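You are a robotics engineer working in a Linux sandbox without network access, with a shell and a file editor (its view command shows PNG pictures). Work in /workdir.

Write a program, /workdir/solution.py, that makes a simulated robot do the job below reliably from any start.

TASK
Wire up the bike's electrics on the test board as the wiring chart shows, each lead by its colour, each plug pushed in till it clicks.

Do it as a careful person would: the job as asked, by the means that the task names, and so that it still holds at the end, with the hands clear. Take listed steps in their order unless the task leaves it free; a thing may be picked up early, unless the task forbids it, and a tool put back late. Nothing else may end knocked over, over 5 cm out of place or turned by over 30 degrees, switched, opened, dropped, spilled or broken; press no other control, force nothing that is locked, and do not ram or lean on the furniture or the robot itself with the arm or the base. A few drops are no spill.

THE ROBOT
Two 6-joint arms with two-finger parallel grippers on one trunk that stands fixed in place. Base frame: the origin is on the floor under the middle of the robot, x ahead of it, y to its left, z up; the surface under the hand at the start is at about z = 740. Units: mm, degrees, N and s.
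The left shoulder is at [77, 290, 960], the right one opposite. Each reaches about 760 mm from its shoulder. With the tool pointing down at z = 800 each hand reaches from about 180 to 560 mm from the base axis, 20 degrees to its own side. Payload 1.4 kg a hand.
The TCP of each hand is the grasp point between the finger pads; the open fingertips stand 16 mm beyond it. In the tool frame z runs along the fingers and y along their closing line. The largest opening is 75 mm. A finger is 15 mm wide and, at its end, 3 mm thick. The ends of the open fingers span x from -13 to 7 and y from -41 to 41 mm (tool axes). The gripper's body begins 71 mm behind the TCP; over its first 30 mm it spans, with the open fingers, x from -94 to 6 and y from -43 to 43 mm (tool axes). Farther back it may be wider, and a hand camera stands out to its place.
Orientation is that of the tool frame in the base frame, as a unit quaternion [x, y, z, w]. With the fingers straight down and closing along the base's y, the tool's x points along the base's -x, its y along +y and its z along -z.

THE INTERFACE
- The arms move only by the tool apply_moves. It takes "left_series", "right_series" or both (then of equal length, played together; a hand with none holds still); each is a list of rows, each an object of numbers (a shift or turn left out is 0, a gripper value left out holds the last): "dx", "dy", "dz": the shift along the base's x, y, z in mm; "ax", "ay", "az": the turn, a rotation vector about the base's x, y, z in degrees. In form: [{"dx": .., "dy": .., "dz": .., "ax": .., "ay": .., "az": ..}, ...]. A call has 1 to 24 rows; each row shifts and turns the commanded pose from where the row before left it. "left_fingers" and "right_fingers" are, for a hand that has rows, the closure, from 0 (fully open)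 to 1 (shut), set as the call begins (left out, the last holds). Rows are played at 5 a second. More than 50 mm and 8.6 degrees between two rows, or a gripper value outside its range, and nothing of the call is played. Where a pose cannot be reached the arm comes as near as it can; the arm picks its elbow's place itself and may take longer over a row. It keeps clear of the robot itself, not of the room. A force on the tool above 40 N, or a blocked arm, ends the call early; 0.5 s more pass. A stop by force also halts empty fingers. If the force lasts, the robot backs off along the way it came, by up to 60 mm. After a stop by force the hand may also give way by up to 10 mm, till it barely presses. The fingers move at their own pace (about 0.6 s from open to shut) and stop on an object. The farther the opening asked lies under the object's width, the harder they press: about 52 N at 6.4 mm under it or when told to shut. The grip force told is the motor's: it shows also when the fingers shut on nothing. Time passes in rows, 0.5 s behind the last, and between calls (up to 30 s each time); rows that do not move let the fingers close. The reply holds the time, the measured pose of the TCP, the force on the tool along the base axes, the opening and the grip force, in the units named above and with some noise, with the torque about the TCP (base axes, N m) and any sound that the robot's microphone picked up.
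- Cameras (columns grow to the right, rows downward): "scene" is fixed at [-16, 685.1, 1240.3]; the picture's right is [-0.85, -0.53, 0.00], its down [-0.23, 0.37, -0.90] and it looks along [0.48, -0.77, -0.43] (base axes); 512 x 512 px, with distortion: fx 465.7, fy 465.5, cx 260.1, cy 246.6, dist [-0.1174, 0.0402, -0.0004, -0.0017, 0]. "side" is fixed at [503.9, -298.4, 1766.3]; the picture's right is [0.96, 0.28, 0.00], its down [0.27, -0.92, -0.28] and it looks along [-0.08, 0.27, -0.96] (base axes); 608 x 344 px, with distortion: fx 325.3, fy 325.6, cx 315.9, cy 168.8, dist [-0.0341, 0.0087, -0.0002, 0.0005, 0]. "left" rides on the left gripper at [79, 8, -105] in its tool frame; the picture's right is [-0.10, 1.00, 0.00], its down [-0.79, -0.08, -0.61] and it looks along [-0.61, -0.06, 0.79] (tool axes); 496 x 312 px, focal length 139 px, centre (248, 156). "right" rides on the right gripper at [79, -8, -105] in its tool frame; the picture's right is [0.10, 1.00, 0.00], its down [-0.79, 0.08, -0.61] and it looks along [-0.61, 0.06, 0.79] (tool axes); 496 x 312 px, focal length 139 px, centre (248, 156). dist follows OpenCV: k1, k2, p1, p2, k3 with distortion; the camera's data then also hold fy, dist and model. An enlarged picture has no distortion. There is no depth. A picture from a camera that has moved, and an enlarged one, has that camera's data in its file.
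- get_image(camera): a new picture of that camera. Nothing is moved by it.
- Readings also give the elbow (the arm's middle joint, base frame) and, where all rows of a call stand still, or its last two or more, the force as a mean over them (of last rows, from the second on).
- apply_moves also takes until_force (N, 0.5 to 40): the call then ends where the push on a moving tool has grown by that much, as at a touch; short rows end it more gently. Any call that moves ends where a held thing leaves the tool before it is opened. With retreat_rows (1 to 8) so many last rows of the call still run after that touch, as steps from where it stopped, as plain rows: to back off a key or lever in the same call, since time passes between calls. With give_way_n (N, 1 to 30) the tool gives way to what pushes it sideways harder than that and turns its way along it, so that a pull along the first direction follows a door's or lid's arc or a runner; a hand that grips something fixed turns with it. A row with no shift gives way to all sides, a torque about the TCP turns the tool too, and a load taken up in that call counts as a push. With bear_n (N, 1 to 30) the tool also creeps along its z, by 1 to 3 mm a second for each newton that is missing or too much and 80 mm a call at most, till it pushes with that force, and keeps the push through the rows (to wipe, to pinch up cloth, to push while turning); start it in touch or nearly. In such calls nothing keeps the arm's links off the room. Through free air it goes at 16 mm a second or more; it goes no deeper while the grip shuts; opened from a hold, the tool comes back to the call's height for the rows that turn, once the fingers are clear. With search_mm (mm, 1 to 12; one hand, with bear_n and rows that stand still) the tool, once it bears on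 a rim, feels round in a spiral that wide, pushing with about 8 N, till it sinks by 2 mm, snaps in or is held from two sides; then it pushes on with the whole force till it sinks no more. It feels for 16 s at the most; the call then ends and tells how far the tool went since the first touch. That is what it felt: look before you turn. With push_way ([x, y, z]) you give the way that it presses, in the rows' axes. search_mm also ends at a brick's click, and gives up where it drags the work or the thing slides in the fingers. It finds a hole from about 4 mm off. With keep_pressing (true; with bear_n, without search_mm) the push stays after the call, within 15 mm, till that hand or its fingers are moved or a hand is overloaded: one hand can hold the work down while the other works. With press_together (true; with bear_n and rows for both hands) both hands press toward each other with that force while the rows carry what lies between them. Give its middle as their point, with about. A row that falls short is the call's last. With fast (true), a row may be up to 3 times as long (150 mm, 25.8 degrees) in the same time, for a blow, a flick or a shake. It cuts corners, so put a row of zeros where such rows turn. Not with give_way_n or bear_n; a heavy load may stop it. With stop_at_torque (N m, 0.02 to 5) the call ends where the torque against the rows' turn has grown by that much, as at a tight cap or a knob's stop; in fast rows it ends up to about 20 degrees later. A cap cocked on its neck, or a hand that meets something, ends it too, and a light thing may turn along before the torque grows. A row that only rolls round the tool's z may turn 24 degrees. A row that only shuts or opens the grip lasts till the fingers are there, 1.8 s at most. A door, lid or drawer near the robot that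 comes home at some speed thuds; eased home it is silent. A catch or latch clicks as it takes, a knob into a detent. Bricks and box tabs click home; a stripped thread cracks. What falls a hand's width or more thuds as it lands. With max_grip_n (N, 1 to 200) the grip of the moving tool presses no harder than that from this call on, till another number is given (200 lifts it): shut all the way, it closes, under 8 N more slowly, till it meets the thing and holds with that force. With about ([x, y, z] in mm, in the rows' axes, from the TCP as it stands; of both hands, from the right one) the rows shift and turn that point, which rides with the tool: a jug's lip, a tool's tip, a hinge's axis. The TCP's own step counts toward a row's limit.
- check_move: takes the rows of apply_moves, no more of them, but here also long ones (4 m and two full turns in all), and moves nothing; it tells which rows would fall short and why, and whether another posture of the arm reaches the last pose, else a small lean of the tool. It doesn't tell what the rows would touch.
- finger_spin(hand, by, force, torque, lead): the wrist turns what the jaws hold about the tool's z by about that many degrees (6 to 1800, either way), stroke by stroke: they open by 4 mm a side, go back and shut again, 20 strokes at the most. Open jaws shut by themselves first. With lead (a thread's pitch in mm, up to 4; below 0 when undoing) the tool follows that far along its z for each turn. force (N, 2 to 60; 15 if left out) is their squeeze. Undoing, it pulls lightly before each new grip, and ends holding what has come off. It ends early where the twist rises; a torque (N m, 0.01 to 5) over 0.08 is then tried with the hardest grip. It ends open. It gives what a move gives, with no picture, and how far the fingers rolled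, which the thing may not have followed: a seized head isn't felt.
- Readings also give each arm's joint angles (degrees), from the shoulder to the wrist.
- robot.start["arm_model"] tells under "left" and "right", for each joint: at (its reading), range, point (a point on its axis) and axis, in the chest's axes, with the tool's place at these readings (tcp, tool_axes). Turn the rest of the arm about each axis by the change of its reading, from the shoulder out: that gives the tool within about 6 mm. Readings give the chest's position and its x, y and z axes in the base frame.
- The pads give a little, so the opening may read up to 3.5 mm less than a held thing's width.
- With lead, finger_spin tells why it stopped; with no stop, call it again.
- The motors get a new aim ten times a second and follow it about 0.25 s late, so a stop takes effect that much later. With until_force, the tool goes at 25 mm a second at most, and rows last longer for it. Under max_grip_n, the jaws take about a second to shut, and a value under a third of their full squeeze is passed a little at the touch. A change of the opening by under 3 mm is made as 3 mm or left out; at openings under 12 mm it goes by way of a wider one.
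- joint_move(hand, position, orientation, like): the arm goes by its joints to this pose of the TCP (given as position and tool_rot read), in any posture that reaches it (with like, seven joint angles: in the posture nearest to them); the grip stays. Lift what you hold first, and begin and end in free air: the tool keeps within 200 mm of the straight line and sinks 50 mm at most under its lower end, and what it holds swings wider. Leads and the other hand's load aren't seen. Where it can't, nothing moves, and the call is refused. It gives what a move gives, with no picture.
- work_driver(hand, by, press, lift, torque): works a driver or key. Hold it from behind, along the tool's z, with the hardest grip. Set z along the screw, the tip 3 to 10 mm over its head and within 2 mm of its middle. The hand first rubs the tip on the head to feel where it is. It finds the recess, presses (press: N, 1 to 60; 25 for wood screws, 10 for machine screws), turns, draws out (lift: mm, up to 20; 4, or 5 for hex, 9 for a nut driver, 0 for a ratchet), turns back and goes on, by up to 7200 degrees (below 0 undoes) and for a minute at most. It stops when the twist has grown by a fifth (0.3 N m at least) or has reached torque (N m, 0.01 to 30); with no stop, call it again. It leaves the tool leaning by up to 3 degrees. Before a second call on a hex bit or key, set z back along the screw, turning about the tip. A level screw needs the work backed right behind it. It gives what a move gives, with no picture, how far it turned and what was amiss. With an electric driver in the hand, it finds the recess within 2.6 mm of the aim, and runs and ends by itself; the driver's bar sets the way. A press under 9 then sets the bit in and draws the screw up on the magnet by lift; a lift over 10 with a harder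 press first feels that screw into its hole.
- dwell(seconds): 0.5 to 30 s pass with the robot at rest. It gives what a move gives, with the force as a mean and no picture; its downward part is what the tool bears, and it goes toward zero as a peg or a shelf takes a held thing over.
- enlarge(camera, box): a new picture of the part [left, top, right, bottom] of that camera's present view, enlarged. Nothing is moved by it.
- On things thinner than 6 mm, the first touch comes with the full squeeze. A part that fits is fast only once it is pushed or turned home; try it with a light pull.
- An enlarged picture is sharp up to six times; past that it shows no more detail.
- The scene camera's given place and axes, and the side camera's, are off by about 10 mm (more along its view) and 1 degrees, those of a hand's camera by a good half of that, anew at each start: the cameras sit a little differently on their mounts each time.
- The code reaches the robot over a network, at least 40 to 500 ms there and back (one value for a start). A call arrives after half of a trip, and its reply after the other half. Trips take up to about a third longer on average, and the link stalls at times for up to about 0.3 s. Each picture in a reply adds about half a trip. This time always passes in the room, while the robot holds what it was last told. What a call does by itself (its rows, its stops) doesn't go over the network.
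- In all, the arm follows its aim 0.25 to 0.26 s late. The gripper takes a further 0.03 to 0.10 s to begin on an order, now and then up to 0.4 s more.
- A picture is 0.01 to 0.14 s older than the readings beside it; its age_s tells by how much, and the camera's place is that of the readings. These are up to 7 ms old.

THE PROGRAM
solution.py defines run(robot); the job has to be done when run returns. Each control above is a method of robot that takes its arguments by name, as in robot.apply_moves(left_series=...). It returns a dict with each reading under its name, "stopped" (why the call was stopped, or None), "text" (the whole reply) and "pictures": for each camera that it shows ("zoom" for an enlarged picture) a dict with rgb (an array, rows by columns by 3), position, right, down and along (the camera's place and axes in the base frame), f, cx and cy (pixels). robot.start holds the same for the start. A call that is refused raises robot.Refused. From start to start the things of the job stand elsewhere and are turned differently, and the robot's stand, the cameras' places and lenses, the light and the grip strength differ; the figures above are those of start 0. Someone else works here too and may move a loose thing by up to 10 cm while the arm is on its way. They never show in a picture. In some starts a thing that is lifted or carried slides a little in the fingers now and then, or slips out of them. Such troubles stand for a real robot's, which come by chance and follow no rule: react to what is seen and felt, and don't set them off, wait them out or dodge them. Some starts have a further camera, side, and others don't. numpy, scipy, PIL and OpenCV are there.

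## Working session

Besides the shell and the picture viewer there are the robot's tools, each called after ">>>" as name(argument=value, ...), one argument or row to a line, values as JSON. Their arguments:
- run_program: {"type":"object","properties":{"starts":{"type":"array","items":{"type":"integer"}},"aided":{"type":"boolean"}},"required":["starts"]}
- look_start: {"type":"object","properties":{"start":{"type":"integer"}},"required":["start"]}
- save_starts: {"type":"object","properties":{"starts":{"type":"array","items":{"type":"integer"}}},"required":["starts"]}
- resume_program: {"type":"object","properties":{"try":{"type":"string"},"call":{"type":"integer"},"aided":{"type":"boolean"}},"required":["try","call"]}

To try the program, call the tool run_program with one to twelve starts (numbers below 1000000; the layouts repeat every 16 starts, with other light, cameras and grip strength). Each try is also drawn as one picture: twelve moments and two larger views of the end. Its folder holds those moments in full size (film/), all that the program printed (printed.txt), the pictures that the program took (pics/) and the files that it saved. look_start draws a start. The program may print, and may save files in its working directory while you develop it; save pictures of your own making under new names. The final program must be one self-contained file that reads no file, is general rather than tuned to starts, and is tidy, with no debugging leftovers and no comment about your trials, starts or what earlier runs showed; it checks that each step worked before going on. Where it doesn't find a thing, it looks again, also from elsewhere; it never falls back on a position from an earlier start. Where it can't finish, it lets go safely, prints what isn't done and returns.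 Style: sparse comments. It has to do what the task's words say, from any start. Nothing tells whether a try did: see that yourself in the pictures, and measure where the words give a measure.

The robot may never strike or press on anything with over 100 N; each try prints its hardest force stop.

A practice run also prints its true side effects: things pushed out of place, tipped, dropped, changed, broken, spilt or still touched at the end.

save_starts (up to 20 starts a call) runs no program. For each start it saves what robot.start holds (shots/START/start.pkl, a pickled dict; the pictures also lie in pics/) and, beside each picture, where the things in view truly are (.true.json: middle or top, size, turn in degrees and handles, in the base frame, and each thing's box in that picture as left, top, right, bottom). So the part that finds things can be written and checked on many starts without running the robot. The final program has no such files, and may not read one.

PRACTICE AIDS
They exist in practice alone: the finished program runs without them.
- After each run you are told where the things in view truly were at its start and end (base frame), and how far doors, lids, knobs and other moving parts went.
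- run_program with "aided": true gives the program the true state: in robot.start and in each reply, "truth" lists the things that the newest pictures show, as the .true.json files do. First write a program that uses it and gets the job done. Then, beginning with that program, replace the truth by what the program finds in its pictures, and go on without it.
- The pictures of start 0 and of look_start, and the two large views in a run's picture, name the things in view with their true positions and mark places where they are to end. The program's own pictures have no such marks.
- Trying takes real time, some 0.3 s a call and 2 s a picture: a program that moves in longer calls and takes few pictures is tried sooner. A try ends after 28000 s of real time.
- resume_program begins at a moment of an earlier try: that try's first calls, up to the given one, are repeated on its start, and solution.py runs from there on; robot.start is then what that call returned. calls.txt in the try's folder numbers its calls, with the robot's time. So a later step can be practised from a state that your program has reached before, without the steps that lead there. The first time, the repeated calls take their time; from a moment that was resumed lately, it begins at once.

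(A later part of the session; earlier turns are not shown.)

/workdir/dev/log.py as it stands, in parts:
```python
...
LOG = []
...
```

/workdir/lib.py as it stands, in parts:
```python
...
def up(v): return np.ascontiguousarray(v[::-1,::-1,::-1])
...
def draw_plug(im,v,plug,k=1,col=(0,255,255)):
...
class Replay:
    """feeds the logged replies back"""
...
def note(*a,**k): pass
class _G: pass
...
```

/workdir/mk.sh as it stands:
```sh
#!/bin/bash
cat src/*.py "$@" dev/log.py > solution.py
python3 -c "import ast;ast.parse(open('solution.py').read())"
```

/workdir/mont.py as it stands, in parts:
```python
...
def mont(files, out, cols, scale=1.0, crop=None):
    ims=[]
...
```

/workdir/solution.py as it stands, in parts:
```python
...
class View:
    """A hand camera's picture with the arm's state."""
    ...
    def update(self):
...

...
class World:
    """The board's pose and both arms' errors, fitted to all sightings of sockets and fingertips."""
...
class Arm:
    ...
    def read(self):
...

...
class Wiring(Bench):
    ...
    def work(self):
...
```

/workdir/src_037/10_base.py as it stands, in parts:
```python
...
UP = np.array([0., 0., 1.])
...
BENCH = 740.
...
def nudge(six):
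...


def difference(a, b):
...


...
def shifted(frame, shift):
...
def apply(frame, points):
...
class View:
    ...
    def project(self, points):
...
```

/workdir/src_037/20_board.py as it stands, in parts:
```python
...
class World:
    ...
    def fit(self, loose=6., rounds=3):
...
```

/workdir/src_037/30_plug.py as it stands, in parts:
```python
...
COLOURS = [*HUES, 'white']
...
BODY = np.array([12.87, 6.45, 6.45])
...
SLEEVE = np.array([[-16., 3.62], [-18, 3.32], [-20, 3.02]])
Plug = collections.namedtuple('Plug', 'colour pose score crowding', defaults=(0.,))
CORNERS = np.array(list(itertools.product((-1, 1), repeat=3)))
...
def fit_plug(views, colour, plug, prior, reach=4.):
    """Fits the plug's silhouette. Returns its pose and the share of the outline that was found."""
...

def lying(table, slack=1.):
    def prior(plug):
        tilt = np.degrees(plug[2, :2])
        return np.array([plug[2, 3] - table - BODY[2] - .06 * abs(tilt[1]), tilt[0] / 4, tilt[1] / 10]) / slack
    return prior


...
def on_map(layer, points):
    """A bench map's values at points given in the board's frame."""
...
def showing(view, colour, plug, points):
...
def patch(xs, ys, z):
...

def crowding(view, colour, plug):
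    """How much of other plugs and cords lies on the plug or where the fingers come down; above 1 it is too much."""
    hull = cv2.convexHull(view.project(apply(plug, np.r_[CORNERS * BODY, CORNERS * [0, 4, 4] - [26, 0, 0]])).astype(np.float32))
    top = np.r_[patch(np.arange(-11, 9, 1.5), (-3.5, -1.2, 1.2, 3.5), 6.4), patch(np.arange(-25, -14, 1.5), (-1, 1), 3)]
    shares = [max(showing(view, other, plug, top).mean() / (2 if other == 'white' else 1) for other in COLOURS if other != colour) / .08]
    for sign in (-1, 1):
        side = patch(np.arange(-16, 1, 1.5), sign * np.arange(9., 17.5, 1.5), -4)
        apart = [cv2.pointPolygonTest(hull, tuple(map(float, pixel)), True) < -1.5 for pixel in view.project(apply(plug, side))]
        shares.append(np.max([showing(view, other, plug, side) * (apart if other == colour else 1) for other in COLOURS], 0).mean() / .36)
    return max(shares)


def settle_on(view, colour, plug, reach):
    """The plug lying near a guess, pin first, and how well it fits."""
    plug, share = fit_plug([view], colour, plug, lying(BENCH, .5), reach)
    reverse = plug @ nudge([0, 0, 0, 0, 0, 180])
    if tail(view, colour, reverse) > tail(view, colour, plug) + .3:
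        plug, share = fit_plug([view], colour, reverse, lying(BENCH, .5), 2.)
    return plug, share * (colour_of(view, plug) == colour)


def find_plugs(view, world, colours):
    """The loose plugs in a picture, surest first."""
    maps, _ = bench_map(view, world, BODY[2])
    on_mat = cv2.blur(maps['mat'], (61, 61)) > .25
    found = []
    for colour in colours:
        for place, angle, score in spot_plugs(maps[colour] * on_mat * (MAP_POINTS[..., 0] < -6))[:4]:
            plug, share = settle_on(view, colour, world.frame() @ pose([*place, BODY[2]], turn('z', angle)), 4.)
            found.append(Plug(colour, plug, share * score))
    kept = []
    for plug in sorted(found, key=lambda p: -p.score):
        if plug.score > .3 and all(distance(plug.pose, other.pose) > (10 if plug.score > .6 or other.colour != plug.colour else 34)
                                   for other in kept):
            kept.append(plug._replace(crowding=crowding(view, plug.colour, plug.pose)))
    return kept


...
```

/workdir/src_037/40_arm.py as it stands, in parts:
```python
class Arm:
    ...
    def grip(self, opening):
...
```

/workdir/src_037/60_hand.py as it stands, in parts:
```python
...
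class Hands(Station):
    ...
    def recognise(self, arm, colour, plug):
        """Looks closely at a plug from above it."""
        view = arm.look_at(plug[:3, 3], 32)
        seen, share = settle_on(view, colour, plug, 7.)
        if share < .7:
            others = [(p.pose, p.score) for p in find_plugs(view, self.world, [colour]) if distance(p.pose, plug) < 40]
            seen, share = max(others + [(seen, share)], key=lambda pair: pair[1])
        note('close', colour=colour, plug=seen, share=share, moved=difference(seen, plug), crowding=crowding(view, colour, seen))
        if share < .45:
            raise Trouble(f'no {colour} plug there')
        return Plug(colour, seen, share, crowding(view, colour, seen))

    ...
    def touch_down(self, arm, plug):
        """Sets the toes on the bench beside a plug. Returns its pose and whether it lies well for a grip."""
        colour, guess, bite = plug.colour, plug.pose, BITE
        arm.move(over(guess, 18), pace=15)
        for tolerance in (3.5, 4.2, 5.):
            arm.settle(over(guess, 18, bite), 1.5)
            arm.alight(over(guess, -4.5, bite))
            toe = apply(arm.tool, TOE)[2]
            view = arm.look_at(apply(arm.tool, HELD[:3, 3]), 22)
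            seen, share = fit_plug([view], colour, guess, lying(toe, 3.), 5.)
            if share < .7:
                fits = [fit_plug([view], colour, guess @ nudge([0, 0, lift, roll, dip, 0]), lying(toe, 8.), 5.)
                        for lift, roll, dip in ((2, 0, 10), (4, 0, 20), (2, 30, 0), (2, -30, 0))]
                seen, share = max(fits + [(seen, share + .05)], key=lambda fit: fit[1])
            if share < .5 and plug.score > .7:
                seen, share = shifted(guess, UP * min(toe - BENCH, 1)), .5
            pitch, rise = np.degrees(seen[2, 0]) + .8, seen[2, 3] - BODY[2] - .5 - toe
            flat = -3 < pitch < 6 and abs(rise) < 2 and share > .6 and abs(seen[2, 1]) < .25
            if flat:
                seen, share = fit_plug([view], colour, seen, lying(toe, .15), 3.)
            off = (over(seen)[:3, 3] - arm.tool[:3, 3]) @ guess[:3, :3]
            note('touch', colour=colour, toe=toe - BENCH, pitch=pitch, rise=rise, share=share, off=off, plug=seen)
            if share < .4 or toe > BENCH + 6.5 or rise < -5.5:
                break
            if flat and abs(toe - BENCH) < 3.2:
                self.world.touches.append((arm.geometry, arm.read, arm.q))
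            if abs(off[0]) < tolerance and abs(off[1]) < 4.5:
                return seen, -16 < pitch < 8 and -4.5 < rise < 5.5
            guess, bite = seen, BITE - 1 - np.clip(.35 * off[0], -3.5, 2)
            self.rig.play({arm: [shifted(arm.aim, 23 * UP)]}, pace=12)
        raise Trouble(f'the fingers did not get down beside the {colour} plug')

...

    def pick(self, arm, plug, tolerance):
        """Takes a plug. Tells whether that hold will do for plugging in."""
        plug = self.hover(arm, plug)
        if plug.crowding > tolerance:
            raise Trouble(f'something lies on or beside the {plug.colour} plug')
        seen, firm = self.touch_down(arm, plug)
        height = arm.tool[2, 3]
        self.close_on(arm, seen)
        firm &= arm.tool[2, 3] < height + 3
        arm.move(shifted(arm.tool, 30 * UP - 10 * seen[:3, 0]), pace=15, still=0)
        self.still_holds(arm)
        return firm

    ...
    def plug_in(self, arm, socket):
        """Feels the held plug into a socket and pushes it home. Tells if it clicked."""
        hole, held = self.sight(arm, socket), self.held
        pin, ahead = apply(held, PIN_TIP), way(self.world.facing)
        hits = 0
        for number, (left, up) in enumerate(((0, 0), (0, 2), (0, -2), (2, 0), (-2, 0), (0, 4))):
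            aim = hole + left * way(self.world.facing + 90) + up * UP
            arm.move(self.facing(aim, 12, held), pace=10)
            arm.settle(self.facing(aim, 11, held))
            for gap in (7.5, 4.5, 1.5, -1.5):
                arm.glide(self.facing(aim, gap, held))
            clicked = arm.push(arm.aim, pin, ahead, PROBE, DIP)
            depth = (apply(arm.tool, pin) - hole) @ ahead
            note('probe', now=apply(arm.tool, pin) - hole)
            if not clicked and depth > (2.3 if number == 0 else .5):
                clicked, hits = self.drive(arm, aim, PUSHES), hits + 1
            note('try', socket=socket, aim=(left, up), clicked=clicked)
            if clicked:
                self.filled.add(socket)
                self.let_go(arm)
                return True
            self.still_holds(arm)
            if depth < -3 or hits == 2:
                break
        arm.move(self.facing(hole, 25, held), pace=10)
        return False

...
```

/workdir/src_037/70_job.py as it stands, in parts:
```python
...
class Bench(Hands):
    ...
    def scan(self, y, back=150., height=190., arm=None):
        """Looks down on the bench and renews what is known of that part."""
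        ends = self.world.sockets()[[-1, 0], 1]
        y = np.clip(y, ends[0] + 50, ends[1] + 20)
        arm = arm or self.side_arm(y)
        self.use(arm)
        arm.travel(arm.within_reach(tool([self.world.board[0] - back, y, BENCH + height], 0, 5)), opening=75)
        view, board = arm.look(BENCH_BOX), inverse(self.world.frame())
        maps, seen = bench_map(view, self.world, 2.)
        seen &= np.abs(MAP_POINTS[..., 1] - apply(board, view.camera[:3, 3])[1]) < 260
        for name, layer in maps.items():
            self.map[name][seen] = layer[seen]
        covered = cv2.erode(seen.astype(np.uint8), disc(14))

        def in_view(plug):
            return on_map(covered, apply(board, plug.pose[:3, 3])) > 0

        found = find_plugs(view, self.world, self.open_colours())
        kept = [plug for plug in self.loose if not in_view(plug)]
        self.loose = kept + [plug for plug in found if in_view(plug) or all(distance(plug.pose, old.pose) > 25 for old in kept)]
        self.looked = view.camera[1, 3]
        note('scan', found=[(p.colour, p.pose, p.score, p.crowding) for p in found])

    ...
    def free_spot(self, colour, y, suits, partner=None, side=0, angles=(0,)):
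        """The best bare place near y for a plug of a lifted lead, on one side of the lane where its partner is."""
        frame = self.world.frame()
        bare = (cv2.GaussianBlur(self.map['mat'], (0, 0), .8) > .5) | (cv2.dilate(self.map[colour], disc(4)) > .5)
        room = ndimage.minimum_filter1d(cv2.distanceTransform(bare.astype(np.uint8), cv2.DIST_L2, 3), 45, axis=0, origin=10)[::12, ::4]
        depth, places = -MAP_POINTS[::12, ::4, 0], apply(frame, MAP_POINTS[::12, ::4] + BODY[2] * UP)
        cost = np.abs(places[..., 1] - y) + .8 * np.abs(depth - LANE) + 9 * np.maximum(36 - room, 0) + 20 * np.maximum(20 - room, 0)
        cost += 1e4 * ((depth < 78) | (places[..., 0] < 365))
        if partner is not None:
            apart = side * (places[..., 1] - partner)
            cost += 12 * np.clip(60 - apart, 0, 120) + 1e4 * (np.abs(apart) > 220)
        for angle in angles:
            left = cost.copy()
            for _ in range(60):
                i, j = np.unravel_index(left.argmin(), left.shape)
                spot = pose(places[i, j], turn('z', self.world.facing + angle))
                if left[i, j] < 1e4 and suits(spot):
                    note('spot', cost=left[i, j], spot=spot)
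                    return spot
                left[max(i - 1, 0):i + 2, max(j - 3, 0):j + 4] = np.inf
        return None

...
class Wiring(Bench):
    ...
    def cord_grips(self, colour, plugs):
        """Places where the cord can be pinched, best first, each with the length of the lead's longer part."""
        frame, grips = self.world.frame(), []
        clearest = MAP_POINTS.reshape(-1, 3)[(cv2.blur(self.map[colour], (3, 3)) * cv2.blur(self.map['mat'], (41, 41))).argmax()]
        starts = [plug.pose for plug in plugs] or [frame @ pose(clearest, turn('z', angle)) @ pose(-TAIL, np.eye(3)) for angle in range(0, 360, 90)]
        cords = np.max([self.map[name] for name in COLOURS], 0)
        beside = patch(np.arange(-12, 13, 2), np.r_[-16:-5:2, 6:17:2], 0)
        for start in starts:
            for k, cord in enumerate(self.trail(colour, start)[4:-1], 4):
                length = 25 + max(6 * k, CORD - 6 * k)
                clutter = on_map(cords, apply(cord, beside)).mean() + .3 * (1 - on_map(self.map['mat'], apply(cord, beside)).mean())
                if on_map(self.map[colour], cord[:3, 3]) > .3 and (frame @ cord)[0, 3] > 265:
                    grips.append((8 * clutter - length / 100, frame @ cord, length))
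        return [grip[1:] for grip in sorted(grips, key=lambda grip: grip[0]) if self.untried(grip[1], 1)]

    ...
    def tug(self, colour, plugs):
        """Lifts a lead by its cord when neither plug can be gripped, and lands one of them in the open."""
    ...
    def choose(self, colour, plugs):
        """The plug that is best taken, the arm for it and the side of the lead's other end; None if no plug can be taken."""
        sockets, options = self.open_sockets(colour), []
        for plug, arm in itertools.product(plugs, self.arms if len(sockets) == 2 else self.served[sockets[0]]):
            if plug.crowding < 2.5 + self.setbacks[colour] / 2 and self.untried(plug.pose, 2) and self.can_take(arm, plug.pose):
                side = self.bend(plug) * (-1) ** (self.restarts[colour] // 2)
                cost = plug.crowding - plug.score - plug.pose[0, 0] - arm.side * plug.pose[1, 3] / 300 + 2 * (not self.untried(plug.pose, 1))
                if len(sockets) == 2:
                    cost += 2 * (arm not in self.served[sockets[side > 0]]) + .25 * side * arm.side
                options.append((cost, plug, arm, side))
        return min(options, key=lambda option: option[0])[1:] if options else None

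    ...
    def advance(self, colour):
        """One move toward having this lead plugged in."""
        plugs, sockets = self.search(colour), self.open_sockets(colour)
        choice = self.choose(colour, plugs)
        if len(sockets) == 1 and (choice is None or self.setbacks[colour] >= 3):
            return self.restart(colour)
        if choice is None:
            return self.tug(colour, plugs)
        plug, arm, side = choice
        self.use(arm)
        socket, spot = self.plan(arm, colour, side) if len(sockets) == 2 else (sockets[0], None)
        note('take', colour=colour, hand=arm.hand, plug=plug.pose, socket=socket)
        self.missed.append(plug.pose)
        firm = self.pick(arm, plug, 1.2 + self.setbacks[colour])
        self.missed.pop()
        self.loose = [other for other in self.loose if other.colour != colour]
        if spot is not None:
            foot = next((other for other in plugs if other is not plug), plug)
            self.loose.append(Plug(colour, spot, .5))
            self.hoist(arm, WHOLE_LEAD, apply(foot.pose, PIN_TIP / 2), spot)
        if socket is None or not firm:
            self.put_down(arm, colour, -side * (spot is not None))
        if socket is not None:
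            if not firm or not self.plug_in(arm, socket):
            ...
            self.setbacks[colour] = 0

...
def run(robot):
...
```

View /workdir/v/a.png

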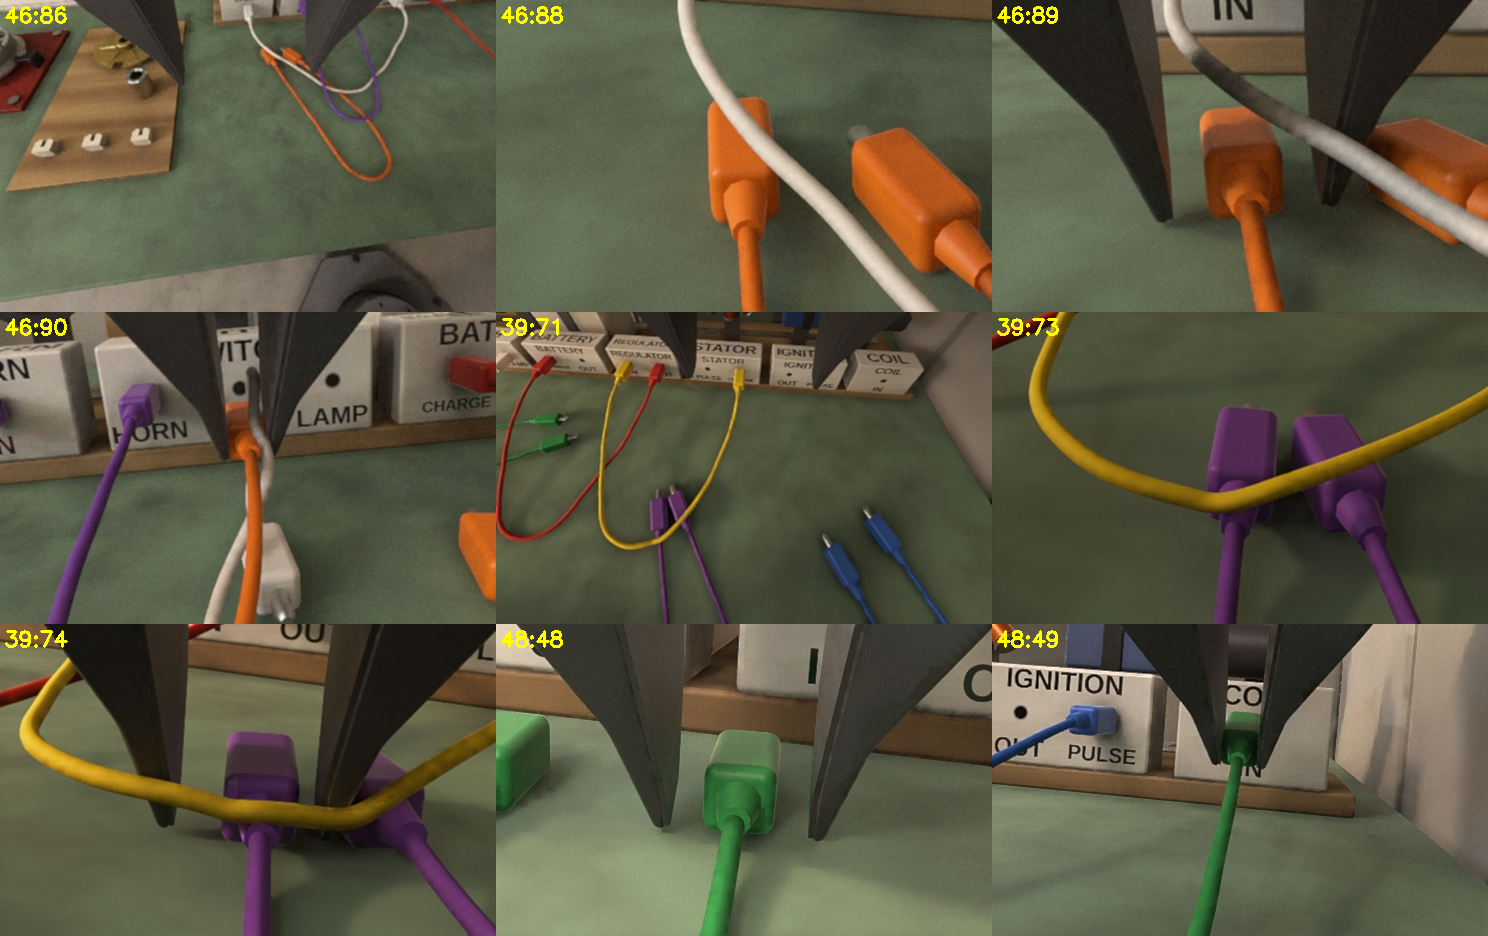

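```bash
cd /workdir && cat cap.py; sed -n 1,6p lib.py; sed -n 46,100p lib.py; ls -la surv | grep views | head -3; df -h . | tail -1
```

```text
"""python3 cap.py RUN...: replays a try with its own program and keeps all views (surv/views_RUN.pkl)"""
import sys,pickle,lib,copy
from lib import *
for d in sys.argv[1:]:
    src=open(f'runs/{d}/solution.py').read().split('import pickle as _pickle')[0]
    G={'__name__':'m'}; exec(src,G); out=[]
    G['note']=lambda *a,**k:None; G['FORCE_TUG']=lambda *a:False
    R=Replay(f'runs/{d}'); job=G['Wiring'](R)
    look=G['Arm'].look
    def lk(self,box):
        v=look(self,box); f=sys._getframe(1); names=[f.f_code.co_name,f.f_back.f_code.co_name]
        tr=job.rig.reading.get('truth')
        if job.world.board is not None:
            out.append(dict(k=R.k-1,n=R.n,names=names,hand=self.hand,rgb=v.rgb,f=v.f,centre=v.centre,tool=v.tool,camera=v.camera,opening=v.opening,white=v.geometry.white,board=job.world.board.copy(),filled=set(job.filled),truth=tr,held=job.held))
        return v
    G['Arm'].look=lk
    try: job.work()
    except Replay.End: pass
    print(d,R.n,len(R.calls),len(out)); pickle.dump(out,open(f'surv/views_{d}.pkl','wb'))
import glob as _g
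exec(''.join(open(f).read() for f in sorted(_g.glob('/workdir/src/*.py'))))
import pickle,json
from mont import mont
np.set_printoptions(precision=2,suppress=True,linewidth=220)
def load_survey(s):
    return T
def draw_plug(im,v,plug,k=1,col=(0,255,255)):
    pts,n,r=outline(v,plug); px,off=rim_distance(v,plug,pts,n,r)
    for p in px+n*off[:,None]: cv2.circle(im,tuple((p*k).astype(int)),0 if k<3 else 1,col,-1)
    a,b=v.project(apply(plug,[[12.5,0,0],[22.5,0,0]]))*k; cv2.line(im,tuple(a.astype(int)),tuple(b.astype(int)),(255,0,255),1)
class Replay:
    """feeds the logged replies back"""
    class Refused(Exception): pass
    class End(BaseException): pass
    def __init__(s,d,stop=None):
        s.d=d; s.log=pickle.load(open(d+'/log.pkl','rb')); s.calls=[e for e in s.log[1:] if e[0]!='note']
        s.files=[f for f in sorted(_g.glob(d+'/pics/*.png'),key=lambda f:int(f.split('/')[-1].split('_')[0])) if '/000_' not in f]; s.k=0; s.n=0; s.stop=stop
        s.start=s.log[0][2]
        for c,p in s.start['pictures'].items(): p['rgb']=cv2.imread(f'{d}/pics/000_{c}.png')[...,::-1].copy()
    def __getattr__(s,name):
        def call(**kw):
            if s.n>=len(s.calls) or s.n==s.stop: raise Replay.End()
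            nm,k,r=s.calls[s.n]
            if nm!=name: print('replay diverged at',s.n,nm,name); raise Replay.End()
            s.n+=1
            if 'refused' in r: raise Replay.Refused(r['refused'])
            r=dict(r); r['pictures']={c:dict(p) for c,p in r['pictures'].items()}
            for c,p in r['pictures'].items(): p['rgb']=cv2.imread(s.files[s.k])[...,::-1].copy(); s.k+=1
            return r
        return call
def note(*a,**k): pass
class _G: pass
def load_views(d):
    out=[]
    for x in pickle.load(open(f'/workdir/surv/views_{d}.pkl','rb')):
        v=View.__new__(View); v.__dict__.update(x); v.geometry=_G(); v.geometry.white=x['white']; v.geometry.hand=x['hand']; v.shades=None; v.holes={}
        v.world=World([]); v.world.board=x['board']; v.run=d; out.append(v)
    return out
CHART='white purple purple orange white red orange yellow red blue yellow green blue green'.split()
-rw-r--r--  1 agent agent  68257949 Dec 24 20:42 views_032_start16.pkl
-rw-r--r--  1 agent agent  65920930 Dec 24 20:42 views_032_start17.pkl
-rw-r--r--  1 agent agent  78542676 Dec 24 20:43 views_032_start18.pkl
/dev/vda        252G  5.4G   76G   7% /
```

```bash
cd /workdir && cat > cap2.py <<'EOF'
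"""python3 cap2.py RUN...: replays a try, keeps the views at close/touch/sight notes with the locals (surv/pk_RUN.pkl)"""
import sys,pickle,lib,copy
from lib import *
for d in sys.argv[1:]:
    src=open(f'runs/{d}/solution.py').read().split('import pickle as _pickle')[0]
    G={'__name__':'m'}; exec(src,G); out=[]
    R=Replay(f'runs/{d}'); job=G['Wiring'](R)
    def nt(kind,**x):
        f=sys._getframe(1).f_locals
        rec=dict(kind=kind,k=R.k-1,n=R.n,data={a:b for a,b in x.items() if a!='found'})
        if kind in('close','touch','sight'):
            v=f['view']
            rec.update(hand=f['arm'].hand,rgb=v.rgb,f=v.f,centre=v.centre,tool=v.tool,camera=v.camera,opening=v.opening,white=v.geometry.white,board=job.world.board.copy(),filled=set(job.filled),truth=job.rig.reading.get('truth'),held=job.held,guess=f.get('guess'),score=getattr(f.get('plug'),'score',None))
        out.append(rec)
    G['note']=nt
    try: job.work()
    except Replay.End: pass
    print(d,R.n,len(R.calls),len(out)); pickle.dump(out,open(f'surv/pk_{d}.pkl','wb'))
EOF
cat >> lib.py <<'EOF'
def load_pk(d):
    out=[]
    for x in pickle.load(open(f'/workdir/surv/pk_{d}.pkl','rb')):
        v=View.__new__(View); v.__dict__.update(x); v.run=d
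        if 'rgb' in x:
            v.geometry=_G(); v.geometry.white=x['white']; v.geometry.hand=x['hand']; v.shades=None; v.holes={}; v.world=World([]); v.world.board=x['board']
        out.append(v)
    return out
EOF
(python3 cap2.py $(ls runs | grep ^036) > /tmp/a.txt 2>&1 & python3 cap2.py $(ls runs | grep ^037) > /tmp/b.txt 2>&1; wait); cat /tmp/a.txt /tmp/b.txt | tr '\n' ';'; cat mont.py
```

```text
036_start26 503 504 217;036_start27 499 500 230;036_start28 652 653 295;036_start29 717 718 320;036_start30 526 527 221;036_start31 613 614 280;036_start32 623 624 275;036_start33 520 521 225;036_start34 539 540 229;036_start35 487 488 213;036_start36 490 491 214;036_start37 580 581 262;037_start38 524 525 218;037_start39 815 816 404;037_start40 556 557 243;037_start41 474 475 203;037_start42 507 508 227;037_start43 582 583 275;037_start44 529 530 244;037_start45 573 575 257;037_start46 582 583 264;037_start47 495 496 214;037_start48 770 771 352;037_start49 477 478 203;import sys, cv2, numpy as np
def mont(files, out, cols, scale=1.0, crop=None):
    ims=[]
    for f in files:
        im=cv2.imread(f) if isinstance(f,str) else f
        if crop: im=im[crop[1]:crop[3],crop[0]:crop[2]]
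        if scale!=1: im=cv2.resize(im,None,fx=scale,fy=scale,interpolation=cv2.INTER_CUBIC if scale>1 else cv2.INTER_AREA)
        ims.append(im)
    h=max(i.shape[0] for i in ims); w=max(i.shape[1] for i in ims)
    rows=(len(ims)+cols-1)//cols
    M=np.zeros((rows*h,cols*w,3),np.uint8)
    for k,i in enumerate(ims):
        M[(k//cols)*h:(k//cols)*h+i.shape[0],(k%cols)*w:(k%cols)*w+i.shape[1]]=i
    cv2.imwrite(out,M)
if __name__=='__main__':
    mont(sys.argv[4:],sys.argv[1],int(sys.argv[2]),float(sys.argv[3]))
```

```bash
cd /workdir && cat > t80.py <<'EOF'
import glob,os
from lib import *
def parts(view,colour,plug):
    body=patch(np.arange(-12,13,1.5),(-3.5,-1.2,1.2,3.5),6.4); sl=patch(np.arange(-25,-14,1.5),(-1,1),3)
    f=lambda P:max(showing(view,o,plug,P).mean()/(2 if o=='white' else 1) for o in COLOURS if o!=colour)
    return f(np.r_[patch(np.arange(-11, 9, 1.5), (-3.5, -1.2, 1.2, 3.5), 6.4),sl])/.08,f(body),f(sl)
rows=[]
for f in sorted(glob.glob('surv/pk_03*.pkl')):
    V=load_pk(f[8:-4])
    for i,v in enumerate(V):
        if v.kind=='close' and v.data['share']>=.45:
            c,p=v.data['colour'],v.data['plug']; t,b,s=parts(v,c,p)
            res=''
            for w in V[i+1:]:
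                if w.kind=='trouble': res=w.data['text'].replace('the ','').replace('fingers did not ','')[:12]; break
                if w.kind=='try' or w.kind=='put': res='ok' if w.data.get('clicked',True) else 'x'; break
                if w.kind=='close': res='again'; break
            rows.append((t,v.data['crowding'],res,v,c,p))
print(len(rows),np.percentile([r[0] for r in rows],[50,70,80,85,90,95]).round(2))
rows=[r for r in rows if r[0]>.25 and r[2]!='again']; rows.sort(key=lambda r:r[0])
ims=[]
for t,cr,res,v,c,p in rows:
    im=up(v.rgb)[:,100:396].copy()
    cv2.putText(im,f"{v.run[-2:]}:{v.k} t{t:.1f} c{cr:.1f}",(2,26),0,.9,(0,255,255),2); cv2.putText(im,res,(2,56),0,.9,(0,255,255),2); ims.append(im)
print(len(ims)); mont(ims,'v/a.png',9,.58)
EOF
python3 t80.py
```

```text
454 [0. 0. 0. 0. 0. 0.]
9
```

View /workdir/v/a.png

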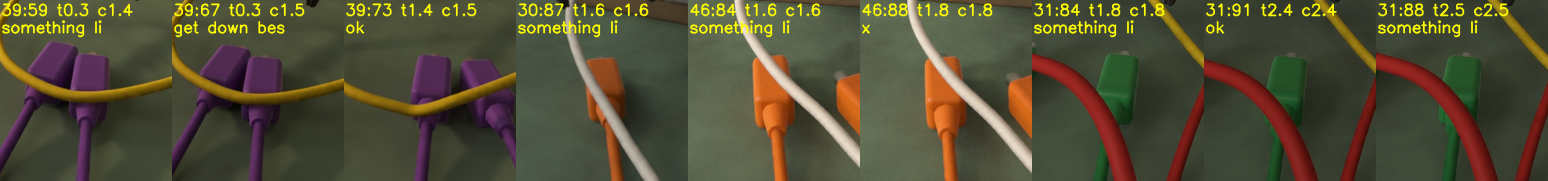

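```bash
cd /workdir && cat > t81.py <<'EOF'
import glob,os
from lib import *
ims=[];N=0
for f in sorted(glob.glob('surv/pk_03*.pkl')):
    V=load_pk(f[8:-4])
    for i,v in enumerate(V):
        if v.kind!='touch': continue
        x=v.data; N+=1
        if x['toe']>6.5 or V[i+1].kind!='shut': continue
        if -4<x['pitch']<6 and abs(x['rise'])<2.6 and x['share']>.68: continue
        res=''
        for w in V[i+1:]:
            if w.kind=='trouble': res+=w.data['text'].replace('the ','').replace('fingers did not ','')[:12]; break
            if w.kind=='push': res+='p'
            if w.kind=='put': res+=' put'; break
            if w.kind=='try':
                res+='ok' if w.data['clicked'] else 'x'
                if w.data['clicked']: break
        toe=BENCH+x['toe']; g=shifted(v.guess,UP*0)
        fl,sh=fit_plug([v],x['colour'],v.guess,lying(toe,.4),5.)
        tr=[(t['tilt'],t['centre'][2]) for t in (v.truth or []) if t['name']==x['colour']+' plug' and np.linalg.norm(np.array(t['centre'][:2])-x['plug'][:2,3])<22]
        print(len(ims),v.run[-2:],v.k,x['colour'][0],'toe%.1f pit%.0f rise%.1f roll%.0f sh%.2f hov%.2f | flat sh%.2f'%(x['toe'],x['pitch'],x['rise'],np.degrees(x['plug'][2,1]),x['share'],v.score,sh),tr,res)
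        im=np.ascontiguousarray(v.rgb[...,::-1]); draw_plug(im,v,x['plug']); im=np.ascontiguousarray(im[::-1,::-1][40:,120:376])
        cv2.putText(im,f"{len(ims)}",(2,26),0,.9,(0,255,255),2); ims.append(im)
print(N); mont(ims,'v/a.png',8,.75)
EOF
python3 t81.py
```

```text
0 26 33 y toe0.3 pit8 rise-1.3 roll-1 sh0.88 hov0.97 | flat sh0.88 [(90, 746.0)]  put
1 27 61 p toe1.9 pit6 rise-0.2 roll-0 sh0.84 hov0.75 | flat sh0.84 [(90, 746.0)]  put
2 27 65 p toe0.4 pit-5 rise1.5 roll-0 sh1.00 hov0.93 | flat sh0.81 [(85, 748.0)] pok
3 28 46 y toe4.5 pit-1 rise-3.0 roll0 sh0.90 hov1.00 | flat sh0.84 [(89, 747.0)] pok
4 31 106 o toe0.9 pit8 rise2.0 roll-18 sh0.97 hov0.93 | flat sh0.65 [(94, 749.0)] pok
5 32 119 w toe0.1 pit-11 rise3.2 roll-1 sh0.92 hov0.83 | flat sh0.62 [(79, 749.0)] pok
6 33 37 r toe4.1 pit1 rise-3.0 roll-1 sh0.97 hov0.95 | flat sh0.84 [(90, 746.0)] pok
7 38 35 p toe1.3 pit-4 rise2.9 roll4 sh1.00 hov0.86 | flat sh0.72 [] pok
8 38 49 g toe4.2 pit2 rise-3.7 roll-1 sh1.00 hov0.98 | flat sh0.72 [] pok
9 39 46 w toe0.3 pit-10 rise0.8 roll0 sh0.81 hov0.93 | flat sh0.77 [] pppxpppxwhite plug d
10 39 87 p toe0.9 pit25 rise4.1 roll-1 sh0.62 hov0.58 | flat sh0.50 []  put
11 39 94 p toe1.4 pit28 rise4.8 roll-6 sh0.52 hov0.53 | flat sh0.66 []  put
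12 39 116 g toe0.0 pit3 rise-0.8 roll-0 sh0.63 hov0.95 | flat sh0.67 [] pok
13 39 133 p toe-0.3 pit29 rise5.1 roll-4 sh0.60 hov0.49 | flat sh0.62 []  put
14 40 53 y toe0.0 pit-0 rise2.9 roll35 sh0.93 hov1.00 | flat sh0.47 [] close on plu
15 42 33 y toe0.1 pit7 rise-1.0 roll6 sh0.86 hov0.95 | flat sh0.94 [] pok
16 42 73 o toe-0.3 pit6 rise-0.6 roll5 sh0.94 hov0.93 | flat sh0.85 [] pok
17 42 77 o toe0.3 pit-6 rise1.0 roll-1 sh0.77 hov0.95 | flat sh0.81 [] ppok
18 43 70 p toe1.0 pit-13 rise2.7 roll-0 sh1.00 hov0.75 | flat sh0.61 [] pok
19 43 80 p toe0.4 pit-4 rise0.6 roll0 sh1.00 hov1.00 | flat sh0.94 [] pok
20 45 44 p toe4.4 pit-10 rise6.7 roll-2 sh0.70 hov0.94 | flat sh0.50 [] close on plu
21 46 65 b toe0.7 pit7 rise1.4 roll-0 sh0.94 hov0.88 | flat sh0.82 [] pok
22 48 48 g toe-0.5 pit-15 rise-3.5 roll-1 sh0.70 hov1.00 | flat sh0.68 [] pppxpppxgreen plug d
23 48 57 g toe1.0 pit13 rise1.7 roll-1 sh0.95 hov0.79 | flat sh0.67 []  put
24 48 102 w toe0.4 pit7 rise13.0 roll5 sh0.50 hov1.00 | flat sh0.35 [] close on plu
25 48 106 w toe0.5 pit-3 rise1.4 roll1 sh0.57 hov0.90 | flat sh0.60 [] ppok
26 48 116 w toe-0.1 pit11 rise1.2 roll0 sh0.76 hov0.95 | flat sh0.48 []  put
27 49 73 p toe1.4 pit-4 rise-0.0 roll-1 sh1.00 hov1.00 | flat sh0.97 [] pok
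510
```

View /workdir/v/a.png

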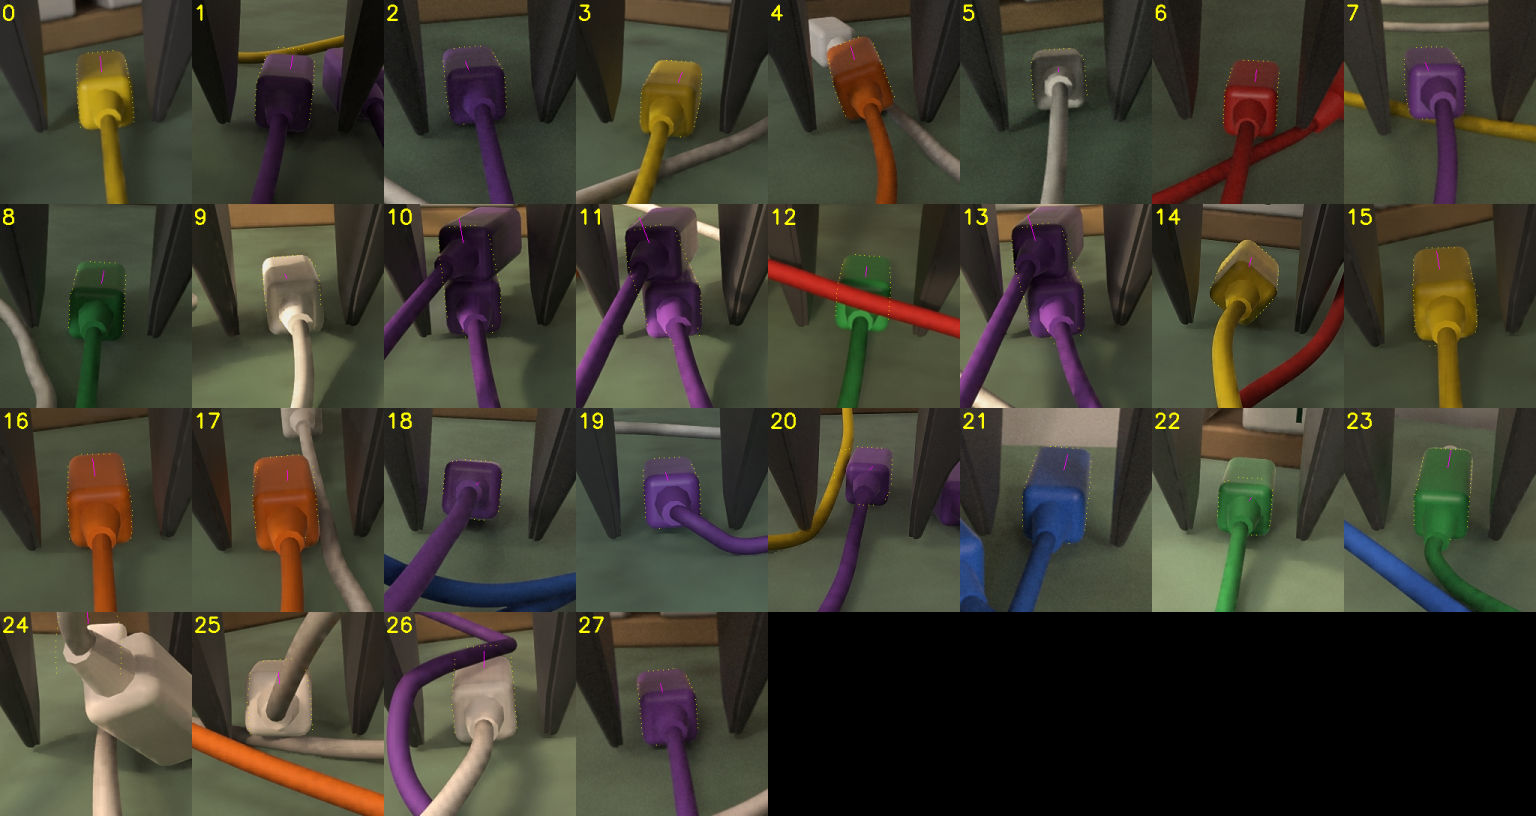

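```bash
cd /workdir && python3 - <<'EOF'
def sub(f,a,b):
    s=open(f).read(); assert s.count(a)==1,(f,a,s.count(a)); open(f,'w').write(s.replace(a,b))
f='src/30_plug.py'
sub(f,"Plug = collections.namedtuple('Plug', 'colour pose score crowding', defaults=(0.,))","Plug = collections.namedtuple('Plug', 'colour pose score cover crowding', defaults=(0., 0.))")
sub(f,'''def lying(table, slack=1.):
    def prior(plug):
        tilt = np.degrees(plug[2, :2])
        return np.array([plug[2, 3] - table - BODY[2] - .06 * abs(tilt[1]), tilt[0] / 4, tilt[1] / 10]) / slack
''','''def lying(table, slack=1., pitch=4.):
    def prior(plug):
        tilt = np.degrees(plug[2, :2])
        return np.array([plug[2, 3] - table - BODY[2] - .06 * abs(tilt[1]), tilt[0] / pitch, tilt[1] / 10]) / slack
''')
s=open(f).read()
a=s.index("def crowding("); b=s.index("def settle_on(")
s=s[:a]+'''def clutter(view, colour, plug):
    """How much of other plugs and cords lies on the plug, and how much where the fingers come down; above 1 it is too much."""
    hull = cv2.convexHull(view.project(apply(plug, np.r_[CORNERS * BODY, CORNERS * [0, 4, 4] - [26, 0, 0]])).astype(np.float32))
    top = np.r_[patch(np.arange(-11, 9, 1.5), (-3.5, -1.2, 1.2, 3.5), 6.4), patch(np.arange(-25, -14, 1.5), (-1, 1), 3)]
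    cover = max(showing(view, other, plug, top).mean() / (2 if other == 'white' else 1) for other in COLOURS if other != colour)
    sides = []
    for sign in (-1, 1):
        side = patch(np.arange(-16, 1, 1.5), sign * np.arange(9., 17.5, 1.5), -4)
        apart = [cv2.pointPolygonTest(hull, tuple(map(float, pixel)), True) < -1.5 for pixel in view.project(apply(plug, side))]
        sides.append(np.max([showing(view, other, plug, side) * (apart if other == colour else 1) for other in COLOURS], 0).mean())
    return cover / .08, max(sides) / .36


def fit_between_fingers(view, colour, guess, table):
    """The plug's pose from close by: level, unless it clearly shows otherwise."""
    level, level_share = fit_plug([view], colour, guess, lying(table, 3., .15), 5.)
    fits = [fit_plug([view], colour, guess, lying(table, 3.), 5.)]
    if fits[0][1] < .7:
        fits += [fit_plug([view], colour, guess @ nudge([0, 0, lift, roll, dip, 0]), lying(table, 8.), 5.)
                 for lift, roll, dip in ((2, 0, 10), (4, 0, 20), (2, 30, 0), (2, -30, 0))]
    free, free_share = max(fits, key=lambda fit: fit[1])
    return (free, free_share) if free_share > level_share + .07 else (level, level_share)


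'''+s[b:]
open(f,'w').write(s)
sub(f,"kept.append(plug._replace(crowding=crowding(view, plug.colour, plug.pose)))","kept.append(Plug(*plug[:3], *clutter(view, plug.colour, plug.pose)))")
f='src/60_hand.py'
sub(f,", crowding=crowding(view, colour, seen))\n",", crowding=max(clutter(view, colour, seen)))\n")
sub(f,"return Plug(colour, seen, share, crowding(view, colour, seen))","return Plug(colour, seen, share, *clutter(view, colour, seen))")
s=open(f).read()
a=s.index("            seen, share = fit_plug([view], colour, guess, lying(toe, 3.), 5.)"); b=s.index("            if share < .5 and plug.score > .7:")
s=s[:a]+"            seen, share = fit_between_fingers(view, colour, guess, toe)\n"+s[b:]
open(f,'w').write(s)
sub(f,"    def pick(self, arm, plug, tolerance):","    def pick(self, arm, plug, setbacks):")
sub(f,"        if plug.crowding > tolerance:","        if plug.cover > 1 + setbacks // 6 or plug.crowding > 1.2 + setbacks:")
sub(f,'''            depth = (apply(arm.tool, pin) - hole) @ ahead
            note('probe', now=apply(arm.tool, pin) - hole)
            if not clicked and depth > (2.3 if number == 0 else .5):
''','''            reached = apply(arm.tool, pin) - hole
            depth, astray = reached @ ahead, np.linalg.norm(reached) > 15
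            note('probe', now=reached)
            if not clicked and not astray and depth > (2.3 if number == 0 else .5):
''')
sub(f,"            if depth < -3 or hits == 2:","            if astray or depth < -3 or hits == 2:")
f='src/70_job.py'
sub(f,"p.score, p.crowding) for p in found])","p.score, max(p.cover, p.crowding)) for p in found])")
sub(f,"+ 1e4 * (np.abs(apart) > 220)","+ 1e4 * ((np.abs(apart) < 32) | (np.abs(apart) > 220))")
sub(f,"                clutter = on_map(","                near = on_map(")
sub(f,"grips.append((8 * clutter - ","grips.append((8 * near - ")
sub(f,'''            if plug.crowding < 2.5 + self.setbacks[colour] / 2 and''','''            hemmed = max(plug.cover, plug.crowding)
            if hemmed < 2.5 + self.setbacks[colour] / 2 and''')
sub(f,"cost = plug.crowding - plug.score","cost = hemmed - plug.score")
sub(f,"        if choice is None:\n            return self.tug(colour, plugs)\n","        if choice is None or self.setbacks[colour] % 5 == 4:\n            self.tug(colour, plugs)\n            self.setbacks[colour] += 1\n            return\n")
sub(f,"self.pick(arm, plug, 1.2 + self.setbacks[colour])","self.pick(arm, plug, self.setbacks[colour])")
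EOF
cat > t82.py <<'EOF'
import glob,os
from lib import *
N=0;D=[]
for f in sorted(glob.glob('surv/pk_03*.pkl')):
    V=load_pk(f[8:-4])
    for i,v in enumerate(V):
        if v.kind!='touch': continue
        x=v.data
        if x['toe']>6.5: continue
        N+=1; toe=BENCH+x['toe']
        p,sh=fit_between_fingers(v,x['colour'],v.guess,toe)
        pitch,rise=np.degrees(p[2,0])+.8,p[2,3]-BODY[2]-.5-toe
        flat=-3<pitch<6 and abs(rise)<2 and sh>.6 and abs(p[2,1])<.25
        if flat: p,sh=fit_plug([v],x['colour'],p,lying(toe,.15),3.)
        d=difference(p,x['plug']); dx=d[:3]@p[:3,0]; dp=np.degrees(p[2,0]-x['plug'][2,0]); D.append((dx,dp,rise,x['rise']))
        if (abs(dp)>3 or abs(dx)>3) and V[i+1].kind=='shut':
            tr=[(t['tilt'],t['centre'][2]) for t in (v.truth or []) if t['name']==x['colour']+' plug' and np.linalg.norm(np.array(t['centre'][:2])-x['plug'][:2,3])<22]
            print(v.run[-2:],v.k,x['colour'][0],'toe%.1f old pit%.0f rise%.1f sh%.2f | new pit%.0f rise%.1f sh%.2f dx%.1f'%(x['toe'],x['pitch'],x['rise'],x['share'],pitch,rise,sh,dx),flat,tr)
D=np.array(D); print(N,np.percentile(D,[2,10,50,90,98],axis=0))
EOF
python3 t82.py
```

```text
26 33 y toe0.3 old pit8 rise-1.3 sh0.88 | new pit1 rise-0.3 sh0.91 dx0.7 True [(90, 746.0)]
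26 53 p toe0.3 old pit-4 rise0.4 sh0.97 | new pit1 rise-0.1 sh0.87 dx0.4 True [(90, 746.0)]
27 61 p toe1.9 old pit6 rise-0.2 sh0.84 | new pit1 rise0.6 sh0.77 dx1.9 True [(90, 746.0)]
29 120 b toe-0.1 old pit-3 rise1.3 sh0.97 | new pit1 rise0.5 sh0.91 dx4.0 True []
30 66 p toe0.1 old pit4 rise1.0 sh0.93 | new pit1 rise1.4 sh0.93 dx0.2 False [(90, 748.0)]
31 106 o toe0.9 old pit8 rise2.0 sh0.97 | new pit1 rise2.8 sh0.93 dx1.3 False [(94, 749.0)]
32 98 w toe2.9 old pit-4 rise-2.1 sh0.79 | new pit1 rise-1.4 sh0.72 dx-7.2 True [(90, 746.0)]
34 90 w toe2.1 old pit-4 rise-0.1 sh0.93 | new pit1 rise-0.7 sh0.84 dx-1.0 True [(87, 747.0)]
34 94 r toe-0.5 old pit-4 rise0.3 sh0.97 | new pit1 rise0.2 sh0.91 dx0.0 True [(90, 746.0)]
39 46 w toe0.3 old pit-10 rise0.8 sh0.81 | new pit1 rise-1.0 sh0.75 dx-2.2 True []
39 87 p toe0.9 old pit25 rise4.1 sh0.62 | new pit29 rise3.5 sh0.61 dx0.7 False []
42 33 y toe0.1 old pit7 rise-1.0 sh0.86 | new pit1 rise1.2 sh0.84 dx0.4 True []
42 73 o toe-0.3 old pit6 rise-0.6 sh0.94 | new pit1 rise0.8 sh0.81 dx1.6 True []
42 77 o toe0.3 old pit-6 rise1.0 sh0.77 | new pit1 rise-0.1 sh0.88 dx0.7 True []
43 80 p toe0.4 old pit-4 rise0.6 sh1.00 | new pit1 rise-0.1 sh0.90 dx1.0 True []
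45 44 p toe4.4 old pit-10 rise6.7 sh0.70 | new pit-11 rise8.0 sh0.70 dx-4.3 False []
46 65 b toe0.7 old pit7 rise1.4 sh0.94 | new pit1 rise2.3 sh0.88 dx-0.1 False []
47 80 o toe0.4 old pit-3 rise0.3 sh1.00 | new pit1 rise-0.4 sh0.97 dx0.5 True []
48 102 w toe0.4 old pit7 rise13.0 sh0.50 | new pit1 rise11.4 sh0.40 dx-19.4 False []
498 [[-0.18 -3.33 -2.43 -1.99]
 [-0.   -0.   -1.2  -1.06]
 [ 0.    0.   -0.16 -0.02]
 [ 0.02  0.01  1.17  1.28]
 [ 1.92  4.68  5.22  5.18]]
```

```bash
cd /workdir && python3 - <<'EOF'
def sub(f,a,b):
    s=open(f).read(); assert s.count(a)==1,(f,a,s.count(a)); open(f,'w').write(s.replace(a,b))
f='src/30_plug.py'
sub(f,'''    free, free_share = max(fits, key=lambda fit: fit[1])
    return (free, free_share) if free_share > level_share + .07 else (level, level_share)
''','''    floor = min(table, BENCH) - 4
    fits = [fit for fit in fits if fit[1] > level[1] + .07 and apply(fit[0], CORNERS * (BODY - 1))[:, 2].min() > floor + 1]
    return max(fits + [level], key=lambda fit: fit[1])
'''.replace("    floor = min(table, BENCH) - 4\n","    floor = min(table, BENCH) - 3\n").replace("floor + 1","floor"))
sub(f,"    level, level_share = fit_plug(","    level = fit_plug(")
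EOF
python3 t82.py | tail -12
```

```text
42 77 o toe0.3 old pit-6 rise1.0 sh0.77 | new pit1 rise-0.1 sh0.88 dx0.7 True []
43 80 p toe0.4 old pit-4 rise0.6 sh1.00 | new pit1 rise-0.1 sh0.90 dx1.0 True []
45 44 p toe4.4 old pit-10 rise6.7 sh0.70 | new pit-11 rise8.0 sh0.70 dx-4.3 False []
46 65 b toe0.7 old pit7 rise1.4 sh0.94 | new pit1 rise2.3 sh0.88 dx-0.1 False []
47 80 o toe0.4 old pit-3 rise0.3 sh1.00 | new pit1 rise-0.4 sh0.97 dx0.5 True []
48 48 g toe-0.5 old pit-15 rise-3.5 sh0.70 | new pit1 rise-0.9 sh0.59 dx-0.1 False []
48 102 w toe0.4 old pit7 rise13.0 sh0.50 | new pit1 rise11.4 sh0.40 dx-19.4 False []
498 [[-0.18 -3.33 -2.14 -1.99]
 [-0.   -0.   -1.18 -1.06]
 [ 0.    0.   -0.16 -0.02]
 [ 0.02  0.01  1.17  1.28]
 [ 1.92  4.79  5.22  5.18]]
```

```bash
cd /workdir && cat > dev/x8.py <<'EOF'


import sys as _sys
_count = collections.Counter()
def HOOK(kind, data):
    _count[kind] += 1
    if (kind, _count[kind]) in (('hoisted', 2), ('hanging', 4), ('sight', 9)):
        f = _sys._getframe(2).f_locals
        if f['self'].held is not None:
            LOG.append(('note', 'trouble', dict(colour='', text='TESTDROP ' + kind)))
            f['arm'].grip(22)
            f['arm'].grip(0)
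EOF
python3 t36.py 2 9 | cut -c1-200; ./mk.sh dev/x8.py
```

```text
2 8 yL7 8 pL1 50 bR12 84 gR13 74 oL3 32 wL0 2 rR8 open [] wall 86 cpu 2
9 216 yR10 28 wL0 97 pRNone 280 130 pL1 4 bR12 4 gR13 3 rR8 4 oL3 open [] wall 66 cpu 3
```

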